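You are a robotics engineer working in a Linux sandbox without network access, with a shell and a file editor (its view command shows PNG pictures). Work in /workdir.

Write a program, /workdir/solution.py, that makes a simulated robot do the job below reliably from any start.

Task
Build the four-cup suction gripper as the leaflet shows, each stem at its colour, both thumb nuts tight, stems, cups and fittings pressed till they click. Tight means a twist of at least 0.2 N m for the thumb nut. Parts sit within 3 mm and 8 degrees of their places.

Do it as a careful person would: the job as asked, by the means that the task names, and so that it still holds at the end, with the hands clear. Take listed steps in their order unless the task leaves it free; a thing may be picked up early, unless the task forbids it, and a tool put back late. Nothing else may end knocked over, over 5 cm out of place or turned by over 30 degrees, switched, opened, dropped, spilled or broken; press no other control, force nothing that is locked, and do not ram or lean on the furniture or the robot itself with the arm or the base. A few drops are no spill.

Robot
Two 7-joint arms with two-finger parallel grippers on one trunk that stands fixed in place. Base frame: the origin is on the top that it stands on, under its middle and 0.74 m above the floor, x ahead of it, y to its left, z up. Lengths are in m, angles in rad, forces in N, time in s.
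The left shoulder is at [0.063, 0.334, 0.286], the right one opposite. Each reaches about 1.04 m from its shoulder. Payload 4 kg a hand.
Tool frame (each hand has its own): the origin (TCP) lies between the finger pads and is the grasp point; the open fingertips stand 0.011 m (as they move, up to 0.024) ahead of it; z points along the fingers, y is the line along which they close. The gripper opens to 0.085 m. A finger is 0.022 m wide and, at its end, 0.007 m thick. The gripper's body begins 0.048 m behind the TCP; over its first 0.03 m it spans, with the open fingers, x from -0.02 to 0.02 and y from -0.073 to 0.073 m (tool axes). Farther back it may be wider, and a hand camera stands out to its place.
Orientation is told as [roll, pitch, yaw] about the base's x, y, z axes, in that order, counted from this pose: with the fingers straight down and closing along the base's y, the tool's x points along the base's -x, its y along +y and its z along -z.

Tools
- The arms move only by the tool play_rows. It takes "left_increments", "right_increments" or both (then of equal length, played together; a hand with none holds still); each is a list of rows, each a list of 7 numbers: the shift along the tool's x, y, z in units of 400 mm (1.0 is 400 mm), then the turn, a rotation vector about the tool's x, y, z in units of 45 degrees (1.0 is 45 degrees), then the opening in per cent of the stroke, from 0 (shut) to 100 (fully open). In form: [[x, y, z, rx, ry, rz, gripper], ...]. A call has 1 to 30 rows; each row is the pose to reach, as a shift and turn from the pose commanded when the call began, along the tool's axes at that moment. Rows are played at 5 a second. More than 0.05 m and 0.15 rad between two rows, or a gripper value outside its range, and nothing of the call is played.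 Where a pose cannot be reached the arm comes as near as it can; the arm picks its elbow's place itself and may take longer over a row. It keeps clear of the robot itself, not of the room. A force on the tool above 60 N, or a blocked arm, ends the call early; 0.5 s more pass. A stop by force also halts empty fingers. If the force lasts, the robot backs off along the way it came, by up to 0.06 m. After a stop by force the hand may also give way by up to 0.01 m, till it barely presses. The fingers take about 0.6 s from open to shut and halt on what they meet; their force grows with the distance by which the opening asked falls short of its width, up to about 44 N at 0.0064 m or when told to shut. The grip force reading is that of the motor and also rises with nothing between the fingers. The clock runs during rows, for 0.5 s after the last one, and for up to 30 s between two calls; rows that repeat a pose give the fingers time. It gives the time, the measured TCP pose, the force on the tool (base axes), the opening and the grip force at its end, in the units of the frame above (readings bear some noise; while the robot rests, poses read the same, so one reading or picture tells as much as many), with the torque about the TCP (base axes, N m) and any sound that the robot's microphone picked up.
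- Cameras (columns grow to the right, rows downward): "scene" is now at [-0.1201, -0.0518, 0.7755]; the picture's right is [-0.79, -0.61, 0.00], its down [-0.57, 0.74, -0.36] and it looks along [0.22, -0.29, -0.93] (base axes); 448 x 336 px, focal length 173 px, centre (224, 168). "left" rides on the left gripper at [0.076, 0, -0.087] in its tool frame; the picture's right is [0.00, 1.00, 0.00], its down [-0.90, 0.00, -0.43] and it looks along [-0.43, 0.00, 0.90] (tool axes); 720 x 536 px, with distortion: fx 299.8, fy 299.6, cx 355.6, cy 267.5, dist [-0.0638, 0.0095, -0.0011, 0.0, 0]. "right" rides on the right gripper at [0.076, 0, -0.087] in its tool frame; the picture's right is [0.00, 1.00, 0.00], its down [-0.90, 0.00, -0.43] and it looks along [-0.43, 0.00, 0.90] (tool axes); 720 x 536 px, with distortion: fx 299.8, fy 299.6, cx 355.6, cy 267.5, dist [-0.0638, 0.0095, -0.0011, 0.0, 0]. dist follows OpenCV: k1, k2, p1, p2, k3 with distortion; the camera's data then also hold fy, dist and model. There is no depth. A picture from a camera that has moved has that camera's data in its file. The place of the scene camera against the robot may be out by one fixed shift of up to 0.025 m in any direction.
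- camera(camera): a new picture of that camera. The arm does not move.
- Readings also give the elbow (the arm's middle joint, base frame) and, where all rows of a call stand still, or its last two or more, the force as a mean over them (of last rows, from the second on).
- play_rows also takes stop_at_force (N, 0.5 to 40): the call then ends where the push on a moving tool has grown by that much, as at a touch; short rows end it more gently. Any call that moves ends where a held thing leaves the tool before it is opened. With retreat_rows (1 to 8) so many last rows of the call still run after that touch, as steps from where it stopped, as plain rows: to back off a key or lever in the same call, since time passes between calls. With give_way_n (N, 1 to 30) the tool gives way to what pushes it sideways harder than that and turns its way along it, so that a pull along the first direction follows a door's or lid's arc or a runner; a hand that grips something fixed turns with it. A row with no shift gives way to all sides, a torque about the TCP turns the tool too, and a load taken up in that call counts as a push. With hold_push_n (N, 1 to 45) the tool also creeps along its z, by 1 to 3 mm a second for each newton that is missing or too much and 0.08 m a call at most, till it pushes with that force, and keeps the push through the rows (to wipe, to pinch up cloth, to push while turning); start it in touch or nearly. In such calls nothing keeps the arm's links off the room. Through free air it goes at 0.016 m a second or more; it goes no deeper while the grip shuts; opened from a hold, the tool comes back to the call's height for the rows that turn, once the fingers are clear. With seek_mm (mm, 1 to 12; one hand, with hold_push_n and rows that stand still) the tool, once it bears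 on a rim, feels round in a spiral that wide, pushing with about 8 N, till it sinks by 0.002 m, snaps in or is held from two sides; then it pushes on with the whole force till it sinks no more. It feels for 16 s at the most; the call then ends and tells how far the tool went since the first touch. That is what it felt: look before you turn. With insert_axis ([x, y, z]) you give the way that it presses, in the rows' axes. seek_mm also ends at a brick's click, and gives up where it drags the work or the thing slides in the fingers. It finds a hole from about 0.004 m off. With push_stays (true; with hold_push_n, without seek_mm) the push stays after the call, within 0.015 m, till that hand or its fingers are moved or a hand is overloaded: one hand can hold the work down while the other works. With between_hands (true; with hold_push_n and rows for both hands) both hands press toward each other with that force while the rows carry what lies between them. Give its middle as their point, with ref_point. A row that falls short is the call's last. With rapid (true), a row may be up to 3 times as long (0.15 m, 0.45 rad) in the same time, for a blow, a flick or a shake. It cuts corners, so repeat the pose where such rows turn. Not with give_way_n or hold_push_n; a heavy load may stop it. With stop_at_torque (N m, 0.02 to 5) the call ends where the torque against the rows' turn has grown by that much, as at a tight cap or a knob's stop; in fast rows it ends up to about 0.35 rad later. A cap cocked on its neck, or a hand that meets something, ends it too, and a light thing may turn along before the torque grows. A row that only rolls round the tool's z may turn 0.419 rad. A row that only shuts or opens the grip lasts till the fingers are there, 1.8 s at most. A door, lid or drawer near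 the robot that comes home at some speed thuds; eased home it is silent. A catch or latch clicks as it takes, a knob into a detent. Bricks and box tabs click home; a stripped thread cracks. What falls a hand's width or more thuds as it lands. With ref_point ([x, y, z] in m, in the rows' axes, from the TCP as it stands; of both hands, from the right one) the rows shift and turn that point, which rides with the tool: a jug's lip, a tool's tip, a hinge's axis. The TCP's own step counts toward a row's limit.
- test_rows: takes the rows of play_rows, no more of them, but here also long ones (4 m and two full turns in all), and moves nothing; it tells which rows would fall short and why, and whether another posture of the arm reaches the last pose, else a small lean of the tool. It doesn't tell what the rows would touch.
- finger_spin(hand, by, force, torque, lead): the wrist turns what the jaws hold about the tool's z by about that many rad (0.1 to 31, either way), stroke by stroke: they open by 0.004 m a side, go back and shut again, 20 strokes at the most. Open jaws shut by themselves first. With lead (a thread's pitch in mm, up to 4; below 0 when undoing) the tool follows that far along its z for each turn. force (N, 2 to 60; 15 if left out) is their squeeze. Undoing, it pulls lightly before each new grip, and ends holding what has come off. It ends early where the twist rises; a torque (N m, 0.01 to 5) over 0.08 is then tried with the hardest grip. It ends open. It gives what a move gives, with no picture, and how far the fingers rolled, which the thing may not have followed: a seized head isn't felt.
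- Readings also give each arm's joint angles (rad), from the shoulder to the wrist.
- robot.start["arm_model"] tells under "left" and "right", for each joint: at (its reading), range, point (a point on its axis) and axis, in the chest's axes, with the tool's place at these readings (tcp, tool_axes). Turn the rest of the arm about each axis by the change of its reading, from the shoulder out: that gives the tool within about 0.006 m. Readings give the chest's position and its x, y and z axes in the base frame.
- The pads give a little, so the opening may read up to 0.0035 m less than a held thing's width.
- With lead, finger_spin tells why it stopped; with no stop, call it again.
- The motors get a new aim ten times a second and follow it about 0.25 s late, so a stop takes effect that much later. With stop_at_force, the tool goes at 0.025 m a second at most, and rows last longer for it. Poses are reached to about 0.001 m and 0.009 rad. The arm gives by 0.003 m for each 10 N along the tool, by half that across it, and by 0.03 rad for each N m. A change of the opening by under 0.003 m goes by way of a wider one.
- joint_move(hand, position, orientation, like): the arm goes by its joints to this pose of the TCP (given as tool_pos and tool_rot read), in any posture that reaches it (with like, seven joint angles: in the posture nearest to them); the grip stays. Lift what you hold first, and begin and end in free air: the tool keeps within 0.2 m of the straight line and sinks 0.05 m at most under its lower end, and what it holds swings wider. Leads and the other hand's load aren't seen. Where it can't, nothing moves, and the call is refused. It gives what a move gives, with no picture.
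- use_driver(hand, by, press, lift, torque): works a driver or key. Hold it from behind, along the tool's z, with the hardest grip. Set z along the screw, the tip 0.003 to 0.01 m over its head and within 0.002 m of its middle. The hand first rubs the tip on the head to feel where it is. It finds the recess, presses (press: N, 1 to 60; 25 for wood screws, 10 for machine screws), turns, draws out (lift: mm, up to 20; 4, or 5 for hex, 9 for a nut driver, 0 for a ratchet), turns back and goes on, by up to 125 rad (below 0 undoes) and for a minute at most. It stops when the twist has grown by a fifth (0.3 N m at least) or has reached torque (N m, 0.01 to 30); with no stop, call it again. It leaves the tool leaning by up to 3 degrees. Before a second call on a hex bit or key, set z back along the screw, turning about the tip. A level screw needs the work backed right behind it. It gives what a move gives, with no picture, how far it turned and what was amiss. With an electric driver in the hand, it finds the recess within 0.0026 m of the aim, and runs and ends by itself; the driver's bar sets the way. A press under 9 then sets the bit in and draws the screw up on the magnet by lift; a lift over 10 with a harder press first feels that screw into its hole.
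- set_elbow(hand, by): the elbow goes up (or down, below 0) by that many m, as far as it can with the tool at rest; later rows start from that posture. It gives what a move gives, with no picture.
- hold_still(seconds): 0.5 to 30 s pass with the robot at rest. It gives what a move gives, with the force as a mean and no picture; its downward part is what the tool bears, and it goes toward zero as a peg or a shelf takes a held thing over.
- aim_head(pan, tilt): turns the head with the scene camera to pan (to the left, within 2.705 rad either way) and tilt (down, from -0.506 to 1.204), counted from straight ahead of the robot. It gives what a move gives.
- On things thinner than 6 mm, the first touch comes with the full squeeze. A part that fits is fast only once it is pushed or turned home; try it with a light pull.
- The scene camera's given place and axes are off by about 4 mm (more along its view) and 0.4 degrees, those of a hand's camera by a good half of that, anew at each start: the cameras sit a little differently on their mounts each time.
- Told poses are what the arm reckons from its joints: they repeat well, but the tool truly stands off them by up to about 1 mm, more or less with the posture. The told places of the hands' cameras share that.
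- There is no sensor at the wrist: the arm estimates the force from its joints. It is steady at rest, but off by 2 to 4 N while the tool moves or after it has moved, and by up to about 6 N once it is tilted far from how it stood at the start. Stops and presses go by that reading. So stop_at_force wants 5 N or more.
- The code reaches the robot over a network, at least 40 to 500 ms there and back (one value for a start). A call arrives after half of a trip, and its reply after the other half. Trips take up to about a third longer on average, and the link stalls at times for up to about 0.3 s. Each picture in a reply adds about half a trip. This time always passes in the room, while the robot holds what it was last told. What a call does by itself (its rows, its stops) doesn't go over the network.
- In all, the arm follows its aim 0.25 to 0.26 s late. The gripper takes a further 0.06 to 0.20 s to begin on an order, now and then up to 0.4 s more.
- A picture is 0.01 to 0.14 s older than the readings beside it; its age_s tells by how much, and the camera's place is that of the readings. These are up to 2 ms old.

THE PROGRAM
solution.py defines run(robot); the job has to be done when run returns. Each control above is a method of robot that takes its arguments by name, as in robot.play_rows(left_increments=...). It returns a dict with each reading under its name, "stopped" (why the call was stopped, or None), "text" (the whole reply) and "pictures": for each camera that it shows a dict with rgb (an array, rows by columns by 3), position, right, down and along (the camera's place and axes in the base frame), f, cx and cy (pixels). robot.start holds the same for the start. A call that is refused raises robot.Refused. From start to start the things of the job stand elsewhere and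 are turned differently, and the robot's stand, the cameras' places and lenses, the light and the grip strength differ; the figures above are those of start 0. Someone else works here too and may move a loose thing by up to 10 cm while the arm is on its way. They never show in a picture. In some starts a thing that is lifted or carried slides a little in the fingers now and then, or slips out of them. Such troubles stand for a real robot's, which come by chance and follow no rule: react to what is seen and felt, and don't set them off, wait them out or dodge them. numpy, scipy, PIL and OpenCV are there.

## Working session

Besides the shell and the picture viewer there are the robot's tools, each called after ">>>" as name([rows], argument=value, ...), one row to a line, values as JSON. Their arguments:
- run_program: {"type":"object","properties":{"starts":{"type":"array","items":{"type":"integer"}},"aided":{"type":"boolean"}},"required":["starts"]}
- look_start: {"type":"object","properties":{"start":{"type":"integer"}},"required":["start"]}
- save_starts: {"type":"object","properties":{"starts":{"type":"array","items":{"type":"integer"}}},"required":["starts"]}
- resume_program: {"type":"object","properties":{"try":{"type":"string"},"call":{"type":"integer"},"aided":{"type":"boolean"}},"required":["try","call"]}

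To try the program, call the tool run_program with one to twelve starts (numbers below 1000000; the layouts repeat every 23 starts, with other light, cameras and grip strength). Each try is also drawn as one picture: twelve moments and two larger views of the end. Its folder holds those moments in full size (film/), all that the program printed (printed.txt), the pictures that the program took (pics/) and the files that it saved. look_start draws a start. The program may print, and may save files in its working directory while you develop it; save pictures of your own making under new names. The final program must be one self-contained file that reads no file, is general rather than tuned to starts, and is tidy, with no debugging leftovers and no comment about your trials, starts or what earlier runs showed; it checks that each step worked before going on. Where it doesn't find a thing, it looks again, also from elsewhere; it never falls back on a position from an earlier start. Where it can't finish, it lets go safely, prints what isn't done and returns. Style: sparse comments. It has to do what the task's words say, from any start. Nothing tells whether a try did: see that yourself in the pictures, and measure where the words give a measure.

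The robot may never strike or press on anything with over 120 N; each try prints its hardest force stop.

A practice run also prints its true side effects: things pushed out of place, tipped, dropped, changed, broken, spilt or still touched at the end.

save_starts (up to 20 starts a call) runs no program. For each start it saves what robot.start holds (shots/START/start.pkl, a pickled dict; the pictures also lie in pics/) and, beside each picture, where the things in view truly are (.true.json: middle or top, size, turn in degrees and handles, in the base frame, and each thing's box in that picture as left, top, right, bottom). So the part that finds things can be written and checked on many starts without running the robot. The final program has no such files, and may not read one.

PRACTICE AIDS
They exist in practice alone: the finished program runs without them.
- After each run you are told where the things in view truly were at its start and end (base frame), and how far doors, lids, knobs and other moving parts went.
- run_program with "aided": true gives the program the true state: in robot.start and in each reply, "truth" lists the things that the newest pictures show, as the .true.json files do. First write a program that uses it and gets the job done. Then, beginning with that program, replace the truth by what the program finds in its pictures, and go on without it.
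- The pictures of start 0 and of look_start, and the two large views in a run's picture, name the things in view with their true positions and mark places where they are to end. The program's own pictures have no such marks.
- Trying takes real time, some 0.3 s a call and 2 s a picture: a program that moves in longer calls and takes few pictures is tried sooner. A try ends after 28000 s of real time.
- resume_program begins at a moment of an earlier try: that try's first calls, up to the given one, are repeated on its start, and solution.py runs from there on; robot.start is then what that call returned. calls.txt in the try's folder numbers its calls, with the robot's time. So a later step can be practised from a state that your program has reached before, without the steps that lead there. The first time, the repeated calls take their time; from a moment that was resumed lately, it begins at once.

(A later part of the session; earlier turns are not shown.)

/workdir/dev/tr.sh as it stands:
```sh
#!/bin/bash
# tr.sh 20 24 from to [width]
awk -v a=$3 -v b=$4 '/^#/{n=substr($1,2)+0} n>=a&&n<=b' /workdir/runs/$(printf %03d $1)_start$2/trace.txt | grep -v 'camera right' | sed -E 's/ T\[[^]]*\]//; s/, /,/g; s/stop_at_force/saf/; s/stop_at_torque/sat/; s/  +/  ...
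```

>>> run_program(starts=[76,78,80,81,82,83,84,85], aided=true)

```text
start 76: the program ran to its end; ended at 1226 s after 442 calls; force stops 0; side effects: none; picture: runs/028_start76/film.png
truly, at the start (base frame, m): gripper body middle [0.188, -0.321, 0.03], turned 88.0 degrees; filter plug middle [0.247, -0.725, 0.015], turned -90.0 degrees; filter plug middle [0.29, -0.695, 0.015], turned -90.0 degrees; filter plug middle [0.29, -0.545, 0.015], turned -90.0 degrees; filter plug middle [0.247, -0.515, 0.015], turned -90.0 degrees; gasket middle [0.196, -0.62, 0.022], turned 90.0 degrees; port plate middle [0.114, -0.62, 0.025], turned 90.0 degrees; thumb nut middle [0.248, -0.65, 0.016], turned -90.0 degrees; thumb nut middle [0.248, -0.59, 0.016], turned -90.0 degrees; hose coupler middle [0.267, -0.07, 0.031], turned 90.0 degrees; vacuum sensor middle [0.267, 0.0, 0.029], turned 90.0 degrees; brass silencer middle [0.267, 0.07, 0.033], turned 90.0 degrees; red cup stem middle [0.122, 0.03, 0.038], turned 90.0 degrees; yellow cup stem middle [0.122, -0.09, 0.038], turned 90.0 degrees; green cup stem middle [0.122, 0.09, 0.038], turned 90.0 degrees; blue cup stem middle [0.122, -0.03, 0.038], turned 90.0 degrees
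truly, at the end (base frame, m): gripper body middle [0.205, -0.308, 0.03], turned 87.0 degrees; gasket middle [0.205, -0.308, 0.036], turned 87.0 degrees; port plate middle [0.204, -0.308, 0.043], turned 87.0 degrees; thumb nut middle [0.202, -0.372, 0.056], turned -131.0 degrees; thumb nut middle [0.207, -0.244, 0.056], turned -126.0 degrees; hose coupler middle [0.199, -0.436, 0.046], turned 73.0 degrees; vacuum sensor middle [0.204, -0.308, 0.057], turned 78.0 degrees; brass silencer middle [0.21, -0.18, 0.047], turned 88.0 degrees; red cup stem middle [0.2, -0.404, 0.066], turned 84.0 degrees; yellow cup stem middle [0.203, -0.34, 0.066], turned 161.0 degrees; green cup stem middle [0.206, -0.276, 0.066], turned 151.0 degrees; blue cup stem middle [0.209, -0.212, 0.066], turned 84.0 degrees; bellows cup middle [0.2, -0.404, 0.102], turned -112.0 degrees; bellows cup middle [0.203, -0.34, 0.102], turned -106.0 degrees; bellows cup middle [0.206, -0.276, 0.102], turned -100.0 degrees; bellows cup middle [0.209, -0.212, 0.102], turned -92.0 degrees
#335 something came loose: pressing the red stem again
#344 something came loose: pressing the bellows cup again
#400 something came loose: pressing the green stem again
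#442 The gripper is built.

start 78: the program ran to its end; ended at 2951 s after 1279 calls; force stops 0; side effects: head filter2 on the floor; picture: runs/028_start78/film.png
truly, at the start (base frame, m): gripper body middle [0.216, -0.304, 0.03], turned 76.0 degrees; filter plug middle [0.224, -0.724, 0.015], turned -95.0 degrees; filter plug middle [0.269, -0.698, 0.015], turned -95.0 degrees; filter plug middle [0.282, -0.549, 0.015], turned -95.0 degrees; filter plug middle [0.242, -0.515, 0.015], turned -95.0 degrees; gasket middle [0.182, -0.615, 0.022], turned 85.0 degrees; port plate middle [0.1, -0.608, 0.025], turned 85.0 degrees; thumb nut middle [0.231, -0.65, 0.016], turned -95.0 degrees; thumb nut middle [0.236, -0.59, 0.016], turned -95.0 degrees; hose coupler middle [0.267, -0.07, 0.031], turned 90.0 degrees; vacuum sensor middle [0.267, 0.0, 0.029], turned 90.0 degrees; brass silencer middle [0.267, 0.07, 0.033], turned 90.0 degrees; red cup stem middle [0.122, 0.03, 0.038], turned 90.0 degrees; yellow cup stem middle [0.122, -0.09, 0.038], turned 90.0 degrees; green cup stem middle [0.122, 0.09, 0.038], turned 90.0 degrees; blue cup stem middle [0.122, -0.03, 0.038], turned 90.0 degrees
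truly, at the end (base frame, m): gripper body middle [0.314, -0.309, 0.03], turned 89.0 degrees; filter plug middle [0.224, -0.724, 0.015], turned -95.0 degrees; filter plug middle [0.269, -0.698, 0.015], turned -95.0 degrees; filter plug middle [0.316, -0.214, 0.027], turned -40.0 degrees; gasket middle [0.182, -0.615, 0.022], turned 85.0 degrees; port plate middle [0.1, -0.608, 0.025], turned 85.0 degrees; thumb nut middle [0.231, -0.65, 0.016], turned -95.0 degrees; thumb nut middle [0.236, -0.59, 0.016], turned -95.0 degrees; hose coupler middle [0.267, -0.07, 0.031], turned 90.0 degrees; vacuum sensor middle [0.267, 0.0, 0.029], turned 90.0 degrees; brass silencer middle [0.267, 0.07, 0.033], turned 90.0 degrees; red cup stem middle [0.122, 0.03, 0.038], turned 90.0 degrees; yellow cup stem middle [0.122, -0.09, 0.038], turned 90.0 degrees; green cup stem middle [0.122, 0.09, 0.038], turned 90.0 degrees; blue cup stem middle [0.122, -0.03, 0.038], turned 90.0 degrees; bellows cup middle [0.194, -0.09, 0.025], turned -90.0 degrees
#60 filter plug: it slipped out of the fingers; trying again
#143 filter plug: it is not where it was; trying again
#234 filter plug: there is no room for the fingers; trying again
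#324 filter plug: there is no room for the fingers; trying again
#428 filter plug: there is no room for the fingers; trying again
#530 filter plug: there is no room for the fingers; trying again
#620 filter plug: there is no room for the fingers; trying again
#716 filter plug: there is no room for the fingers; trying again
#806 filter plug: there is no room for the fingers; trying again
#902 filter plug: there is no room for the fingers; trying again
#1006 filter plug: there is no room for the fingers; trying again
#1092 filter plug: there is no room for the fingers; trying again
#1182 filter plug: there is no room for the fingers; trying again
#1278 filter plug: there is no room for the fingers; trying again
#1278 Stopped: the filter plug could not be fitted. Not done: filter plugs, gasket, port plate, thumb nuts, fittings, stems, cups, putting the gripper back.
#1278 Traceback (most recent call last):
  File "solution.py", line 1866, in run
    step()
    ~~~~^^
  File "solution.py", line 1691, in fit_plugs
    self.install(PLUG, max(self.empty_pockets()), self.drop_plug)
    ~~~~~~~~~~~~^^^^^^^^^^^^^^^^^^^^^^^^^^^^^^^^^^^^^^^^^^^^^^^^^
  File "solution.py", line 1969, in _install
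    _inst(s,kind,port,finish)
    ~~~~~^^^^^^^^^^^^^^^^^^^^
  File "solution.py", line 1937, in g
    try: r=f(s,*a,**k); return r
           ~^^^^^^^^^^
  File "solution.py", line 1537, in install
    raise Trouble(f"the {kind.name} could not be fitted")
<run_path>.Trouble: the filter plug could not be fitted

start 80: the program ran to its end; ended at 1524 s after 493 calls; force stops 0; side effects: none; picture: runs/028_start80/film.png
truly, at the start (base frame, m): gripper body middle [0.22, -0.296, 0.03], turned 89.0 degrees; filter plug middle [0.219, -0.723, 0.015], turned -92.0 degrees; filter plug middle [0.263, -0.695, 0.015], turned -92.0 degrees; filter plug middle [0.269, -0.545, 0.015], turned -92.0 degrees; gasket middle [0.172, -0.616, 0.022], turned 88.0 degrees; port plate middle [0.09, -0.613, 0.025], turned 88.0 degrees; thumb nut middle [0.223, -0.648, 0.016], turned -92.0 degrees; hose coupler middle [0.267, -0.07, 0.031], turned 90.0 degrees; vacuum sensor middle [0.267, 0.0, 0.029], turned 90.0 degrees; brass silencer middle [0.267, 0.07, 0.033], turned 90.0 degrees; red cup stem middle [0.122, 0.03, 0.038], turned 90.0 degrees; yellow cup stem middle [0.122, -0.09, 0.038], turned 90.0 degrees; green cup stem middle [0.122, 0.09, 0.038], turned 90.0 degrees; blue cup stem middle [0.122, -0.03, 0.038], turned 90.0 degrees; bellows cup middle [0.194, -0.09, 0.025], turned -90.0 degrees; bellows cup middle [0.194, -0.03, 0.025], turned -90.0 degrees
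truly, at the end (base frame, m): gripper body middle [0.235, -0.306, 0.03], turned 89.0 degrees; gasket middle [0.235, -0.306, 0.037], turned 89.0 degrees; port plate middle [0.236, -0.305, 0.043], turned 89.0 degrees; thumb nut middle [0.235, -0.37, 0.056], turned -138.0 degrees; thumb nut middle [0.236, -0.242, 0.056], turned -112.0 degrees; hose coupler middle [0.234, -0.434, 0.046], turned 82.0 degrees; vacuum sensor middle [0.236, -0.305, 0.057], turned 171.0 degrees; brass silencer middle [0.237, -0.178, 0.047], turned 97.0 degrees; red cup stem middle [0.235, -0.401, 0.066], turned 76.0 degrees; yellow cup stem middle [0.236, -0.337, 0.066], turned 151.0 degrees; green cup stem middle [0.236, -0.273, 0.066], turned 151.0 degrees; blue cup stem middle [0.237, -0.209, 0.066], turned 89.0 degrees; bellows cup middle [0.235, -0.401, 0.102], turned -106.0 degrees; bellows cup middle [0.236, -0.337, 0.102], turned -98.0 degrees; bellows cup middle [0.236, -0.273, 0.102], turned -99.0 degrees; bellows cup middle [0.237, -0.209, 0.102], turned -80.0 degrees
#60 filter plug: it slipped out of the fingers; trying again
#89 filter plug: it slipped out of the fingers; trying again
#253 vacuum sensor: it slipped out of the fingers; trying again
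#292 something came loose: pressing the vacuum sensor again
#478 something came loose: pressing the blue stem again
#493 The gripper is built.

start 81: the program ran to its end; ended at 1190 s after 438 calls; force stops 0; side effects: none; picture: runs/028_start81/film.png
truly, at the start (base frame, m): gripper body middle [0.183, -0.298, 0.03], turned 95.0 degrees; filter plug middle [0.247, -0.725, 0.015], turned -90.0 degrees; filter plug middle [0.29, -0.695, 0.015], turned -90.0 degrees; filter plug middle [0.29, -0.545, 0.015], turned -90.0 degrees; filter plug middle [0.247, -0.515, 0.015], turned -90.0 degrees; gasket middle [0.196, -0.62, 0.022], turned 90.0 degrees; port plate middle [0.114, -0.62, 0.025], turned 90.0 degrees; thumb nut middle [0.248, -0.65, 0.016], turned -90.0 degrees; thumb nut middle [0.248, -0.59, 0.016], turned -90.0 degrees; hose coupler middle [0.275, -0.055, 0.031], turned 95.0 degrees; vacuum sensor middle [0.269, 0.014, 0.029], turned 95.0 degrees; brass silencer middle [0.262, 0.084, 0.033], turned 95.0 degrees; red cup stem middle [0.121, 0.031, 0.038], turned 95.0 degrees; green cup stem middle [0.116, 0.09, 0.038], turned 95.0 degrees; bellows cup middle [0.204, -0.082, 0.025], turned -85.0 degrees; bellows cup middle [0.199, -0.022, 0.025], turned -85.0 degrees
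truly, at the end (base frame, m): gripper body middle [0.199, -0.306, 0.03], turned 93.0 degrees; gasket middle [0.2, -0.306, 0.037], turned 93.0 degrees; port plate middle [0.2, -0.306, 0.043], turned 93.0 degrees; thumb nut middle [0.203, -0.37, 0.056], turned -130.0 degrees; thumb nut middle [0.196, -0.243, 0.056], turned -113.0 degrees; hose coupler middle [0.206, -0.434, 0.046], turned 83.0 degrees; vacuum sensor middle [0.2, -0.306, 0.057], turned 91.0 degrees; brass silencer middle [0.193, -0.179, 0.047], turned 104.0 degrees; red cup stem middle [0.204, -0.402, 0.066], turned 90.0 degrees; yellow cup stem middle [0.201, -0.338, 0.066], turned 162.0 degrees; green cup stem middle [0.198, -0.274, 0.066], turned 166.0 degrees; blue cup stem middle [0.195, -0.21, 0.066], turned 96.0 degrees; bellows cup middle [0.204, -0.402, 0.102], turned -96.0 degrees; bellows cup middle [0.201, -0.338, 0.102], turned -92.0 degrees; bellows cup middle [0.198, -0.274, 0.102], turned -86.0 degrees; bellows cup middle [0.195, -0.21, 0.102], turned -78.0 degrees
#41 filter plug: it is not where it was; trying again
#438 The gripper is built.

start 82: the program ran to its end; ended at 1214 s after 428 calls; force stops 0; side effects: none; picture: runs/028_start82/film.png
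truly, at the start (base frame, m): gripper body middle [0.211, -0.315, 0.03], turned 99.0 degrees; filter plug middle [0.242, -0.72, 0.015], turned -88.0 degrees; filter plug middle [0.284, -0.689, 0.015], turned -88.0 degrees; filter plug middle [0.279, -0.539, 0.015], turned -88.0 degrees; filter plug middle [0.235, -0.51, 0.015], turned -88.0 degrees; gasket middle [0.188, -0.617, 0.022], turned 92.0 degrees; port plate middle [0.106, -0.62, 0.025], turned 92.0 degrees; thumb nut middle [0.241, -0.645, 0.016], turned -88.0 degrees; thumb nut middle [0.239, -0.585, 0.016], turned -88.0 degrees; hose coupler middle [0.269, -0.059, 0.031], turned 90.0 degrees; vacuum sensor middle [0.269, 0.011, 0.029], turned 90.0 degrees; brass silencer middle [0.269, 0.081, 0.033], turned 90.0 degrees; red cup stem middle [0.124, 0.04, 0.038], turned 90.0 degrees; yellow cup stem middle [0.124, -0.08, 0.038], turned 90.0 degrees; green cup stem middle [0.124, 0.1, 0.038], turned 90.0 degrees; blue cup stem middle [0.124, -0.02, 0.038], turned 90.0 degrees
truly, at the end (base frame, m): gripper body middle [0.227, -0.307, 0.03], turned 98.0 degrees; gasket middle [0.227, -0.306, 0.037], turned 98.0 degrees; port plate middle [0.227, -0.306, 0.043], turned 98.0 degrees; thumb nut middle [0.236, -0.37, 0.056], turned -108.0 degrees; thumb nut middle [0.218, -0.243, 0.056], turned -92.0 degrees; hose coupler middle [0.245, -0.433, 0.046], turned 86.0 degrees; vacuum sensor middle [0.227, -0.306, 0.057], turned 98.0 degrees; brass silencer middle [0.208, -0.18, 0.047], turned 96.0 degrees; red cup stem middle [0.24, -0.401, 0.066], turned 95.0 degrees; yellow cup stem middle [0.231, -0.338, 0.066], turned 170.0 degrees; green cup stem middle [0.223, -0.275, 0.066], turned 160.0 degrees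; blue cup stem middle [0.214, -0.211, 0.066], turned 97.0 degrees; bellows cup middle [0.24, -0.401, 0.102], turned -90.0 degrees; bellows cup middle [0.231, -0.338, 0.102], turned -99.0 degrees; bellows cup middle [0.223, -0.275, 0.102], turned -92.0 degrees; bellows cup middle [0.214, -0.211, 0.102], turned -76.0 degrees
#326 something came loose: pressing the red stem again
#413 something came loose: pressing the blue stem again
#428 The gripper is built.

start 83: the program ran to its end; ended at 1250 s after 457 calls; force stops 0; side effects: none; picture: runs/028_start83/film.png
truly, at the start (base frame, m): gripper body middle [0.194, -0.322, 0.03], turned 100.0 degrees; filter plug middle [0.247, -0.725, 0.015], turned -90.0 degrees; filter plug middle [0.29, -0.695, 0.015], turned -90.0 degrees; filter plug middle [0.29, -0.545, 0.015], turned -90.0 degrees; filter plug middle [0.247, -0.515, 0.015], turned -90.0 degrees; gasket middle [0.196, -0.62, 0.022], turned 90.0 degrees; port plate middle [0.114, -0.62, 0.025], turned 90.0 degrees; thumb nut middle [0.248, -0.65, 0.016], turned -90.0 degrees; thumb nut middle [0.248, -0.59, 0.016], turned -90.0 degrees; hose coupler middle [0.267, -0.07, 0.031], turned 90.0 degrees; vacuum sensor middle [0.267, 0.0, 0.029], turned 90.0 degrees; brass silencer middle [0.267, 0.07, 0.033], turned 90.0 degrees; red cup stem middle [0.122, 0.03, 0.038], turned 90.0 degrees; yellow cup stem middle [0.122, -0.09, 0.038], turned 90.0 degrees; green cup stem middle [0.122, 0.09, 0.038], turned 90.0 degrees; blue cup stem middle [0.122, -0.03, 0.038], turned 90.0 degrees
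truly, at the end (base frame, m): gripper body middle [0.211, -0.315, 0.03], turned 99.0 degrees; gasket middle [0.211, -0.315, 0.037], turned 99.0 degrees; port plate middle [0.211, -0.314, 0.043], turned 99.0 degrees; thumb nut middle [0.221, -0.378, 0.056], turned -110.0 degrees; thumb nut middle [0.202, -0.252, 0.056], turned -111.0 degrees; hose coupler middle [0.23, -0.441, 0.046], turned 84.0 degrees; vacuum sensor middle [0.211, -0.314, 0.057], turned 103.0 degrees; brass silencer middle [0.192, -0.188, 0.047], turned 103.0 degrees; red cup stem middle [0.226, -0.409, 0.066], turned 85.0 degrees; yellow cup stem middle [0.216, -0.346, 0.066], turned 167.0 degrees; green cup stem middle [0.206, -0.283, 0.066], turned 161.0 degrees; blue cup stem middle [0.197, -0.219, 0.066], turned 99.0 degrees; bellows cup middle [0.226, -0.409, 0.102], turned -101.0 degrees; bellows cup middle [0.216, -0.346, 0.102], turned -97.0 degrees; bellows cup middle [0.206, -0.283, 0.102], turned -85.0 degrees; bellows cup middle [0.197, -0.219, 0.102], turned -80.0 degrees
#46 filter plug: it slipped out of the fingers; trying again
#105 gasket: it slipped out of the fingers; trying again
#187 thumb nut: it slipped out of the fingers; trying again
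#457 The gripper is built.

start 84: the program ran to its end; ended at 1264 s after 431 calls; force stops 0; side effects: none; picture: runs/028_start84/film.png
truly, at the start (base frame, m): gripper body middle [0.215, -0.313, 0.03], turned 87.0 degrees; filter plug middle [0.239, -0.722, 0.015], turned -91.0 degrees; filter plug middle [0.283, -0.693, 0.015], turned -91.0 degrees; filter plug middle [0.286, -0.543, 0.015], turned -91.0 degrees; filter plug middle [0.243, -0.512, 0.015], turned -91.0 degrees; gasket middle [0.19, -0.616, 0.022], turned 89.0 degrees; port plate middle [0.108, -0.615, 0.025], turned 89.0 degrees; thumb nut middle [0.242, -0.647, 0.016], turned -91.0 degrees; thumb nut middle [0.243, -0.587, 0.016], turned -91.0 degrees; hose coupler middle [0.274, -0.07, 0.031], turned 92.0 degrees; vacuum sensor middle [0.271, 0.0, 0.029], turned 92.0 degrees; green cup stem middle [0.122, 0.083, 0.038], turned 92.0 degrees; bellows cup middle [0.202, -0.093, 0.025], turned -88.0 degrees; bellows cup middle [0.199, -0.033, 0.025], turned -88.0 degrees; bellows cup middle [0.197, 0.027, 0.025], turned -88.0 degrees; bellows cup middle [0.194, 0.086, 0.025], turned -88.0 degrees
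truly, at the end (base frame, m): gripper body middle [0.232, -0.309, 0.03], turned 88.0 degrees; gasket middle [0.233, -0.309, 0.037], turned 88.0 degrees; port plate middle [0.233, -0.309, 0.043], turned 88.0 degrees; thumb nut middle [0.23, -0.373, 0.056], turned -131.0 degrees; thumb nut middle [0.235, -0.245, 0.056], turned -114.0 degrees; hose coupler middle [0.227, -0.437, 0.046], turned 71.0 degrees; vacuum sensor middle [0.233, -0.309, 0.057], turned 83.0 degrees; brass silencer middle [0.238, -0.181, 0.047], turned 99.0 degrees; red cup stem middle [0.229, -0.405, 0.066], turned 84.0 degrees; yellow cup stem middle [0.232, -0.341, 0.066], turned 164.0 degrees; green cup stem middle [0.234, -0.277, 0.066], turned 154.0 degrees; blue cup stem middle [0.237, -0.213, 0.066], turned 85.0 degrees; bellows cup middle [0.229, -0.405, 0.102], turned -101.0 degrees; bellows cup middle [0.232, -0.341, 0.102], turned -111.0 degrees; bellows cup middle [0.234, -0.277, 0.102], turned -97.0 degrees; bellows cup middle [0.237, -0.213, 0.102], turned -92.0 degrees
#389 something came loose: pressing the green stem again
#431 The gripper is built.

start 85: the program ran to its end; ended at 1224 s after 446 calls; force stops 0; side effects: none; picture: runs/028_start85/film.png
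truly, at the start (base frame, m): gripper body middle [0.184, -0.297, 0.03], turned 94.0 degrees; filter plug middle [0.223, -0.723, 0.015], turned -92.0 degrees; filter plug middle [0.267, -0.695, 0.015], turned -92.0 degrees; filter plug middle [0.274, -0.545, 0.015], turned -92.0 degrees; filter plug middle [0.232, -0.513, 0.015], turned -92.0 degrees; gasket middle [0.177, -0.616, 0.022], turned 88.0 degrees; port plate middle [0.095, -0.612, 0.025], turned 88.0 degrees; thumb nut middle [0.227, -0.648, 0.016], turned -92.0 degrees; thumb nut middle [0.23, -0.588, 0.016], turned -92.0 degrees; hose coupler middle [0.267, -0.07, 0.031], turned 90.0 degrees; vacuum sensor middle [0.267, 0.0, 0.029], turned 90.0 degrees; brass silencer middle [0.267, 0.07, 0.033], turned 90.0 degrees; red cup stem middle [0.122, 0.03, 0.038], turned 90.0 degrees; green cup stem middle [0.122, 0.09, 0.038], turned 90.0 degrees; bellows cup middle [0.194, -0.09, 0.025], turned -90.0 degrees; bellows cup middle [0.194, -0.03, 0.025], turned -90.0 degrees
truly, at the end (base frame, m): gripper body middle [0.2, -0.31, 0.03], turned 93.0 degrees; gasket middle [0.2, -0.31, 0.037], turned 93.0 degrees; port plate middle [0.201, -0.31, 0.043], turned 93.0 degrees; thumb nut middle [0.204, -0.374, 0.056], turned -120.0 degrees; thumb nut middle [0.197, -0.247, 0.056], turned -111.0 degrees; hose coupler middle [0.208, -0.438, 0.046], turned 73.0 degrees; vacuum sensor middle [0.201, -0.31, 0.057], turned 86.0 degrees; brass silencer middle [0.193, -0.183, 0.047], turned 99.0 degrees; red cup stem middle [0.207, -0.406, 0.066], turned 84.0 degrees; yellow cup stem middle [0.203, -0.342, 0.066], turned 155.0 degrees; green cup stem middle [0.199, -0.278, 0.066], turned 156.0 degrees; blue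 cup stem middle [0.196, -0.214, 0.066], turned 93.0 degrees; bellows cup middle [0.207, -0.406, 0.102], turned -93.0 degrees; bellows cup middle [0.203, -0.342, 0.102], turned -105.0 degrees; bellows cup middle [0.199, -0.278, 0.102], turned -96.0 degrees; bellows cup middle [0.196, -0.214, 0.102], turned -75.0 degrees
#59 filter plug: it slipped out of the fingers; trying again
#348 something came loose: pressing the red stem again
#446 The gripper is built.
```

```bash
cd /workdir && dev/tr.sh 28 78 48 66 200
```

```text
#48 162.6 r p[316.1,-213.4,66.0] r[0.003,-0.005,-2.115] F[-0.7,2.0,-0.5] o0.0177 g22.3 
#49 164.4 r {saf: 6} p[315.6,-213.6,58.8] r[0.002,-0.005,-2.114] F[-1.8,0.2,3.3] o0.0177 g23.2 
#50 165.6 r p[315.9,-213.7,58.4] r[0.002,-0.004,-2.114] F[-0.1,-0.2,3.0] o0.0249 g0.1 
#51 166.6 r p[315.0,-213.4,78.6] r[0.003,-0.004,-2.115] F[2.3,-0.1,-0.3] o0.0249 g0.1 
#52 169.7 r p[315.4,-213.8,118.8] r[-0.005,0.002,-3.14] F[0.6,1.6,0.9] o0.0851 g0.0 
 pocket_filled 96 True | 
 install ======== filter plug 32 rss 335 cpu 71
 grasp [282.1,-549.3,38.6] tilt 180 ax [0.0,-0.0,-1.0] yaw 166.7 18
#54 173.1 r p[282.4,-549.8,74.1] r[0.005,-0.002,2.906] F[-0.7,0.5,0.0] o0.0315 g0.0 
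 confirm [282.3,-549.0,8.0] tilt 0 ax [0.0,0.0,1.0] yaw 31.7 | fit 0.93 [0.2,0.3,-0.0] ; merit 0.71
#56 174.2 r p[281.8,-548.8,62.5] r[0.003,-0.002,2.908] F[-0.2,0.4,1.4] o0.0315 g0.0 
#57 175.8 r {saf: 7} p[282.4,-548.8,38.2] r[0.005,-0.002,2.908] F[-0.2,1.2,1.0] o0.0315 g0.0 
#58 177.0 r p[282.2,-548.8,38.1] r[-0.002,0.003,2.908] F[-0.4,1.1,0.8] o0.0177 g22.7 
#59 178.6 r {saf: 11} p[282.3,-548.8,58.5] r[-0.002,0.003,2.908] F[0.3,1.0,0.5] o0.0177 g22.9 
#60 182.3 r p[314.0,-277.5,84.3] r[-0.004,-0.002,2.075] F[1.5,1.1,0.9] o0.0 g18.4 {stopped: row 14: the held thing left the tool,heard: thud}
 !! filter plug: it slipped out of the fingers; trying again
#61 183.5 r p[314.1,-277.5,84.3] r[-0.004,-0.002,2.075] F[1.3,1.2,0.7] o0.008 g0.0 
#62 184.7 r p[313.9,-277.5,114.6] r[-0.004,-0.002,2.075] F[-0.8,2.0,-0.3] o0.008 g0.0 
#63 188.2 r p[291.9,-326.7,160.0] r[0.005,0.003,2.055] F[-0.2,0.8,-0.7] o0.0847 g0.0 
#65 191.6 r p[292.3,-327.1,159.9] r[0.0,0.005,-3.129] F[1.4,-0.5,0.3] o0.0847 g0.0 
```

```bash
cd /workdir && cat src/h_hand.py
```

```text
# ---------------------------------------------------------------- looking, taking and carrying

STATIONS = [(0.24, y) for y in (-0.6, -0.3, 0.0, 0.22, -0.82)]
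VIEW_HEIGHT = 0.16
PLAIN_MERIT = 0.3


@dataclass(eq=False)
class Part:
    kind: Kind
    pose: np.ndarray
    known: bool = True      # the pose can be believed
    standing: bool = True   # upright, at a height that is known
    shots: tuple = ()       # the pictures that found it, if it is not standing
    port: float = 0.0       # its place along the body
    mounted: bool = False
    failed: list = field(default_factory=list)

    @property
    def thing(self):
        return self.kind.shape, self.pose


class Bench:
    """What is where on the table, and the right hand's ways to see it and move it."""

    def __init__(self, robot):
        self.link = Link(robot)
        self.arm = Arm(self.link, "right")
        self.body, self.boards, self.parts = None, [], []
        self.load = self.hold = self.taken = None

    def things(self, *but):
        body = [] if self.body is None else [(BODY, self.body)]
        return body + [part.thing for part in self.parts if part.known and part not in (self.load, *but)]

    def mounted(self, kinds, port=None):
        return [part for part in self.parts if part.mounted and part.kind in kinds and port in (None, part.port)]

    def relief(self, *but):
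        columns = [(COLUMN, flat(*self.arm.shoulder[:2] * side)) for side in ((1, 1), (0, 0), (1, -1))]
        return Relief(columns + self.boards + self.things(*but))

    def place(self, part, height):
        return self.body @ flat(part.port * MM, 0, height * MM)

    def go(self, goal, grip=None):
        """Moves the hand to the goal over whatever is in the way, low and slow while it carries something."""
        arm = self.arm
        cloud = hand_cloud(*sorted((round(arm.opening / MM), round((grip or arm.opening) / MM))))
        clear, floor, step = 0.022, 0.06, 0.04
        if self.load:
            cloud = np.r_[cloud, apply(self.hold.pose, self.load.kind.shape.skin[::3])]
            clear, floor, step = 0.014, 0.035, 0.026
        relief = Relief(self.boards + self.things())
        if abs(arm.read("joint angles")[2]) > 1.6 and not self.load:
            arm.straighten()
        for _ in range(3):
            route = arm.route(goal)
            lowest = (cloud @ route[:, 2, :3].T).min(0) + route[:, 2, 3]
            height = route[:, 2, 3] + np.maximum(clear - relief.gaps(route, cloud, 12), floor - lowest).clip(0)
            moves = np.diff(route, axis=0)
            rows = np.r_[0, np.maximum(np.linalg.norm(moves[:, :2, 3], axis=1) / step,
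                                       np.linalg.norm(moves[:, :3, :3], axis=(1, 2)) / 0.17).cumsum()]
            route[:, 2, 3] = (height - 0.022 * (abs(rows - rows[:, None]) - 1).clip(0)).max(1)
            marks = np.linspace(0, rows[-1], int(rows[-1]) + 2)
            reply = arm.move(*route[abs(rows - marks[:, None]).argmin(1)], goal, step=0.048, rest=1, grip=grip)
            self.check_load(reply)
            if not cut_short(reply):
                return
            if not reply["stopped"]:
                arm.straighten()
            elif "left the tool" not in reply["stopped"]:
                self.check_load(arm.move(raised(arm.aim, 0.03), step=0.02))
                floor += 0.05
        raise Mishap("the hand did not get there")

    def check_load(self, reply):
        gone = self.arm.opening < 0.004 or self.arm.read("grip_force") < 2 or "left the tool" in (reply["stopped"] or "")
        if self.load and gone:
            raise Mishap("it slipped out of the fingers")

    def views(self, point, twists=(-1.1, 0, 1.1)):
        """Pictures from above a point, the hand turned another way for each."""
        arm, shots = self.arm, []
        bearing = np.arctan2(point[1] - arm.shoulder[1], point[0] - arm.shoulder[0])
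        height = max(VIEW_HEIGHT, Relief(self.things()).heights(np.array(point), 80) + 0.055)
        for twist in twists if arm.posture(arm.aim)[3] < 0 else twists[::-1]:
            self.go(arm.within_reach(tool_at((*point[:2], height), np.pi + 0.6 * bearing + twist)), None if self.load else STROKE)
            shots.append(arm.look())
        return shots

    def rounds(self, point):
        """Sets of pictures, each with the point that it shows: first round this one, then along the table."""
        point = np.clip(point[:2], (0.17, -0.85), (0.36, 0.25))
        for station in [point] + sorted(STATIONS, key=lambda station: norm(station - point)):
            yield np.array(station), self.views(station)

    def spot(self, part, shots, point, radius):
        """The likely (merit, pose, pictures) of a loose part, however it lies, best first."""
        found = [(merit - 0.05 * sum(apart(tool, pose) < 0.06 for tool in part.failed[1:4]), pose, shots)
                 for merit, pose in find(part.kind.shape, shots, point, radius, self.relief(part), self.things(part))]
        return sorted((entry for entry in found if entry[0] > 0.7 * PLAIN_MERIT), key=lambda entry: -entry[0])

    def settle(self, part, pose, shots):
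        """Takes a pose from the pictures as the part's own, levelled if it stands on something known."""
        shape, others = part.kind.shape, self.things(part)
        if part.kind is PLUG and pose[2, 2] < 0:
            pose = turned_over(pose, shape)
        part.pose, part.known, part.standing, part.shots = pose, True, False, tuple(shots)
        middle = apply(pose, shape.middle)
        foot = middle[2] - shape.middle[2]
        ground = np.percentile(self.relief(part).heights(apply(pose, shape.hull)), 60 if shape.round else 97)
        level = min(ground, part.kind.stands * MM, key=lambda z: abs(z - foot))
        if tilt_of(pose) < (22 if shape.round else 2.5) * DEG and abs(level - foot) < 4 * MM:
            upright, _ = refine(shape, flat(*middle[:2], level, yaw_of(pose)), shots, STANDING, others)
            if merit_of(shape, upright, shots, others) > 0.87 * merit_of(shape, pose, shots, others):
                part.pose, part.standing, part.shots = upright, True, ()

    def confirm(self, part, shot):
        """Corrects the part's pose from a close picture, if it is still there."""
        shape, others = part.kind.shape, self.things(part)
        pose, _ = refine(shape, part.pose, (shot, *part.shots), STANDING if part.standing else LOOSE, others)
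        if merit_of(shape, pose, [shot], others) < (0.45 if len(part.failed) > 1 else 0.8) * PLAIN_MERIT:
            raise Mishap("it is not where it was")
        change = pose @ inverse(part.pose)
        part.pose = pose
        return change

    def grasp(self, part, tool, width, look=True):
        """Comes in along the fingers and shuts them on the part."""
        arm, relief = self.arm, self.relief(part)
        opening = (width + (14 if relief.elbow_room(tool[None], width)[0] > 2 else 7)) * MM
        nearest = apply(inverse(tool) @ part.pose, part.kind.shape.skin)[:, 2].min()
        away = finger_reach(width * MM) - nearest
        part.failed.append(tool)
        self.go(backed(tool, away + 0.028), opening)
        if look:
            tool = self.confirm(part, arm.look()) @ tool
        arm.move(backed(tool, away + 0.016), step=0.015)
        short = arm.creep(tool, 7)
        if short > 3.5 * MM:
            raise Mishap("the fingers met something")
        if short:
            arm.move(raised(arm.aim, 0.5 * MM), free=False)
        self.squeeze(part, width)
        if abs(arm.opening / MM - width) > 4:
            raise Mishap("the fingers did not get hold of it")
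        pose = inverse(arm.aim) @ part.pose
        pose[1, 3] -= apply(pose, part.kind.shape.middle)[1]
        if part.kind is PLUG and pose[2, 2] > 0.1:
            pose = turned_over(pose, PLUG.shape)
        self.load, self.hold, self.taken = part, Hold(pose, width), pose
        part.failed, part.shots = [], ()

    def squeeze(self, part, width):
        self.arm.set_grip((width - 4.5) * MM if part.kind.soft else 0)

    def take(self, part):
        seats = same_poses(part.kind, self.place(part, part.kind.lowered))
        self.grasp(part, *plan_grasp(self.arm, self.relief(part), part.kind, part.pose, seats, part.failed))
        if self.arm.creep(raised(self.arm.aim, 0.02), 11) > 0.01:
            self.let_go()
            raise Mishap("it is caught on something")
        self.check_load(self.link.state)

    def let_go(self, wider=7):
        """Opens a little and backs out along the fingers."""
        arm, away = self.arm, 0.03
        if self.load:
            self.load.pose = arm.pose @ self.hold.pose
            away = finger_reach(arm.opening) - apply(self.hold.pose, self.load.kind.shape.skin)[:, 2].min() + 0.012
            arm.set_grip(max(arm.opening, (self.hold.width - 1) * MM) + wider * MM)
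        elif arm.read("grip_force") > 2:
            arm.set_grip(arm.opening + wider * MM)
        self.load = self.hold = None
        goal = backed(arm.aim, away)
        for _ in range(2):
            if not arm.move(goal, step=0.012)["stopped"]:
                break

    def measure_hold(self, shot):
        """Where the load sits in the fingers. One view leaves doubt, so a slide or a turn has to show plainly."""
        shape, before = self.load.kind.shape, self.taken
        pads = apply(inverse(before), (0, 0, finger_reach(shot.opening) - 0.007))

        def unlikely(v):
            return np.minimum(0.035 * (v[..., 0] / MM) ** 2, 0.15) + 9 * abs(v[..., 2]) + 0.7 * np.hypot(v[..., 3], v[..., 4])

        def fitted(slide, turn, start=None):
            return fit(lambda v: [Sight(shot, shape, shot.tool @ nudged(before, pads, v))],
                       (0.6 * MM, MM, slide, turn / 15, turn, 0.02), (4, 3, 2, 1.5), start)

        fits = [fitted(MM, 1e-3)]
        if fits[0][1] < 0.7 or abs(fits[0][0][:3]).max() > MM:
            grid = np.array(list(itertools.product(np.arange(-9, 10, 1.5) * MM, [0], np.arange(-3, 24, 1.5) * MM,
                                                   [0], np.arange(-8, 9) * 3 * MM / shape.radius, [0])))
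            evidence = Evidence(shape, [shot])
            evidence.blur(2.2)
            scores = evidence.score(np.array([shot.tool @ nudged(before, pads, v) for v in grid]))
            fits += [fitted(8 * MM, 1e-3, (0, 0, slide * MM, 0, 0, 0)) for slide in (0, 3, 6, 10)]
            fits += [fitted(8 * MM, 0.3, v) for v in grid[np.argsort(unlikely(grid) / 2 - scores)[:4]]]
        values, share = max(fits, key=lambda f: f[1] - min(unlikely(f[0]), 0.3))
        if share < 0.25:
            raise Mishap("it does not show in the fingers as it should")
        self.hold = Hold(nudged(before, pads, values), self.hold.width)

    def set_down(self):
        """Puts the load on a free spot or, if there is none, back where it was taken from."""
        part = self.load
        tool = plan_set_down(self.arm, self.relief(), part.kind, self.hold)
        if tool is None:
            tool = part.pose @ inverse(self.hold.pose)
        self.go(raised(tool, 0.025))
        self.arm.creep(raised(tool, -MM), 6, 0.003)
        self.let_go(14)
        part.known = False
```

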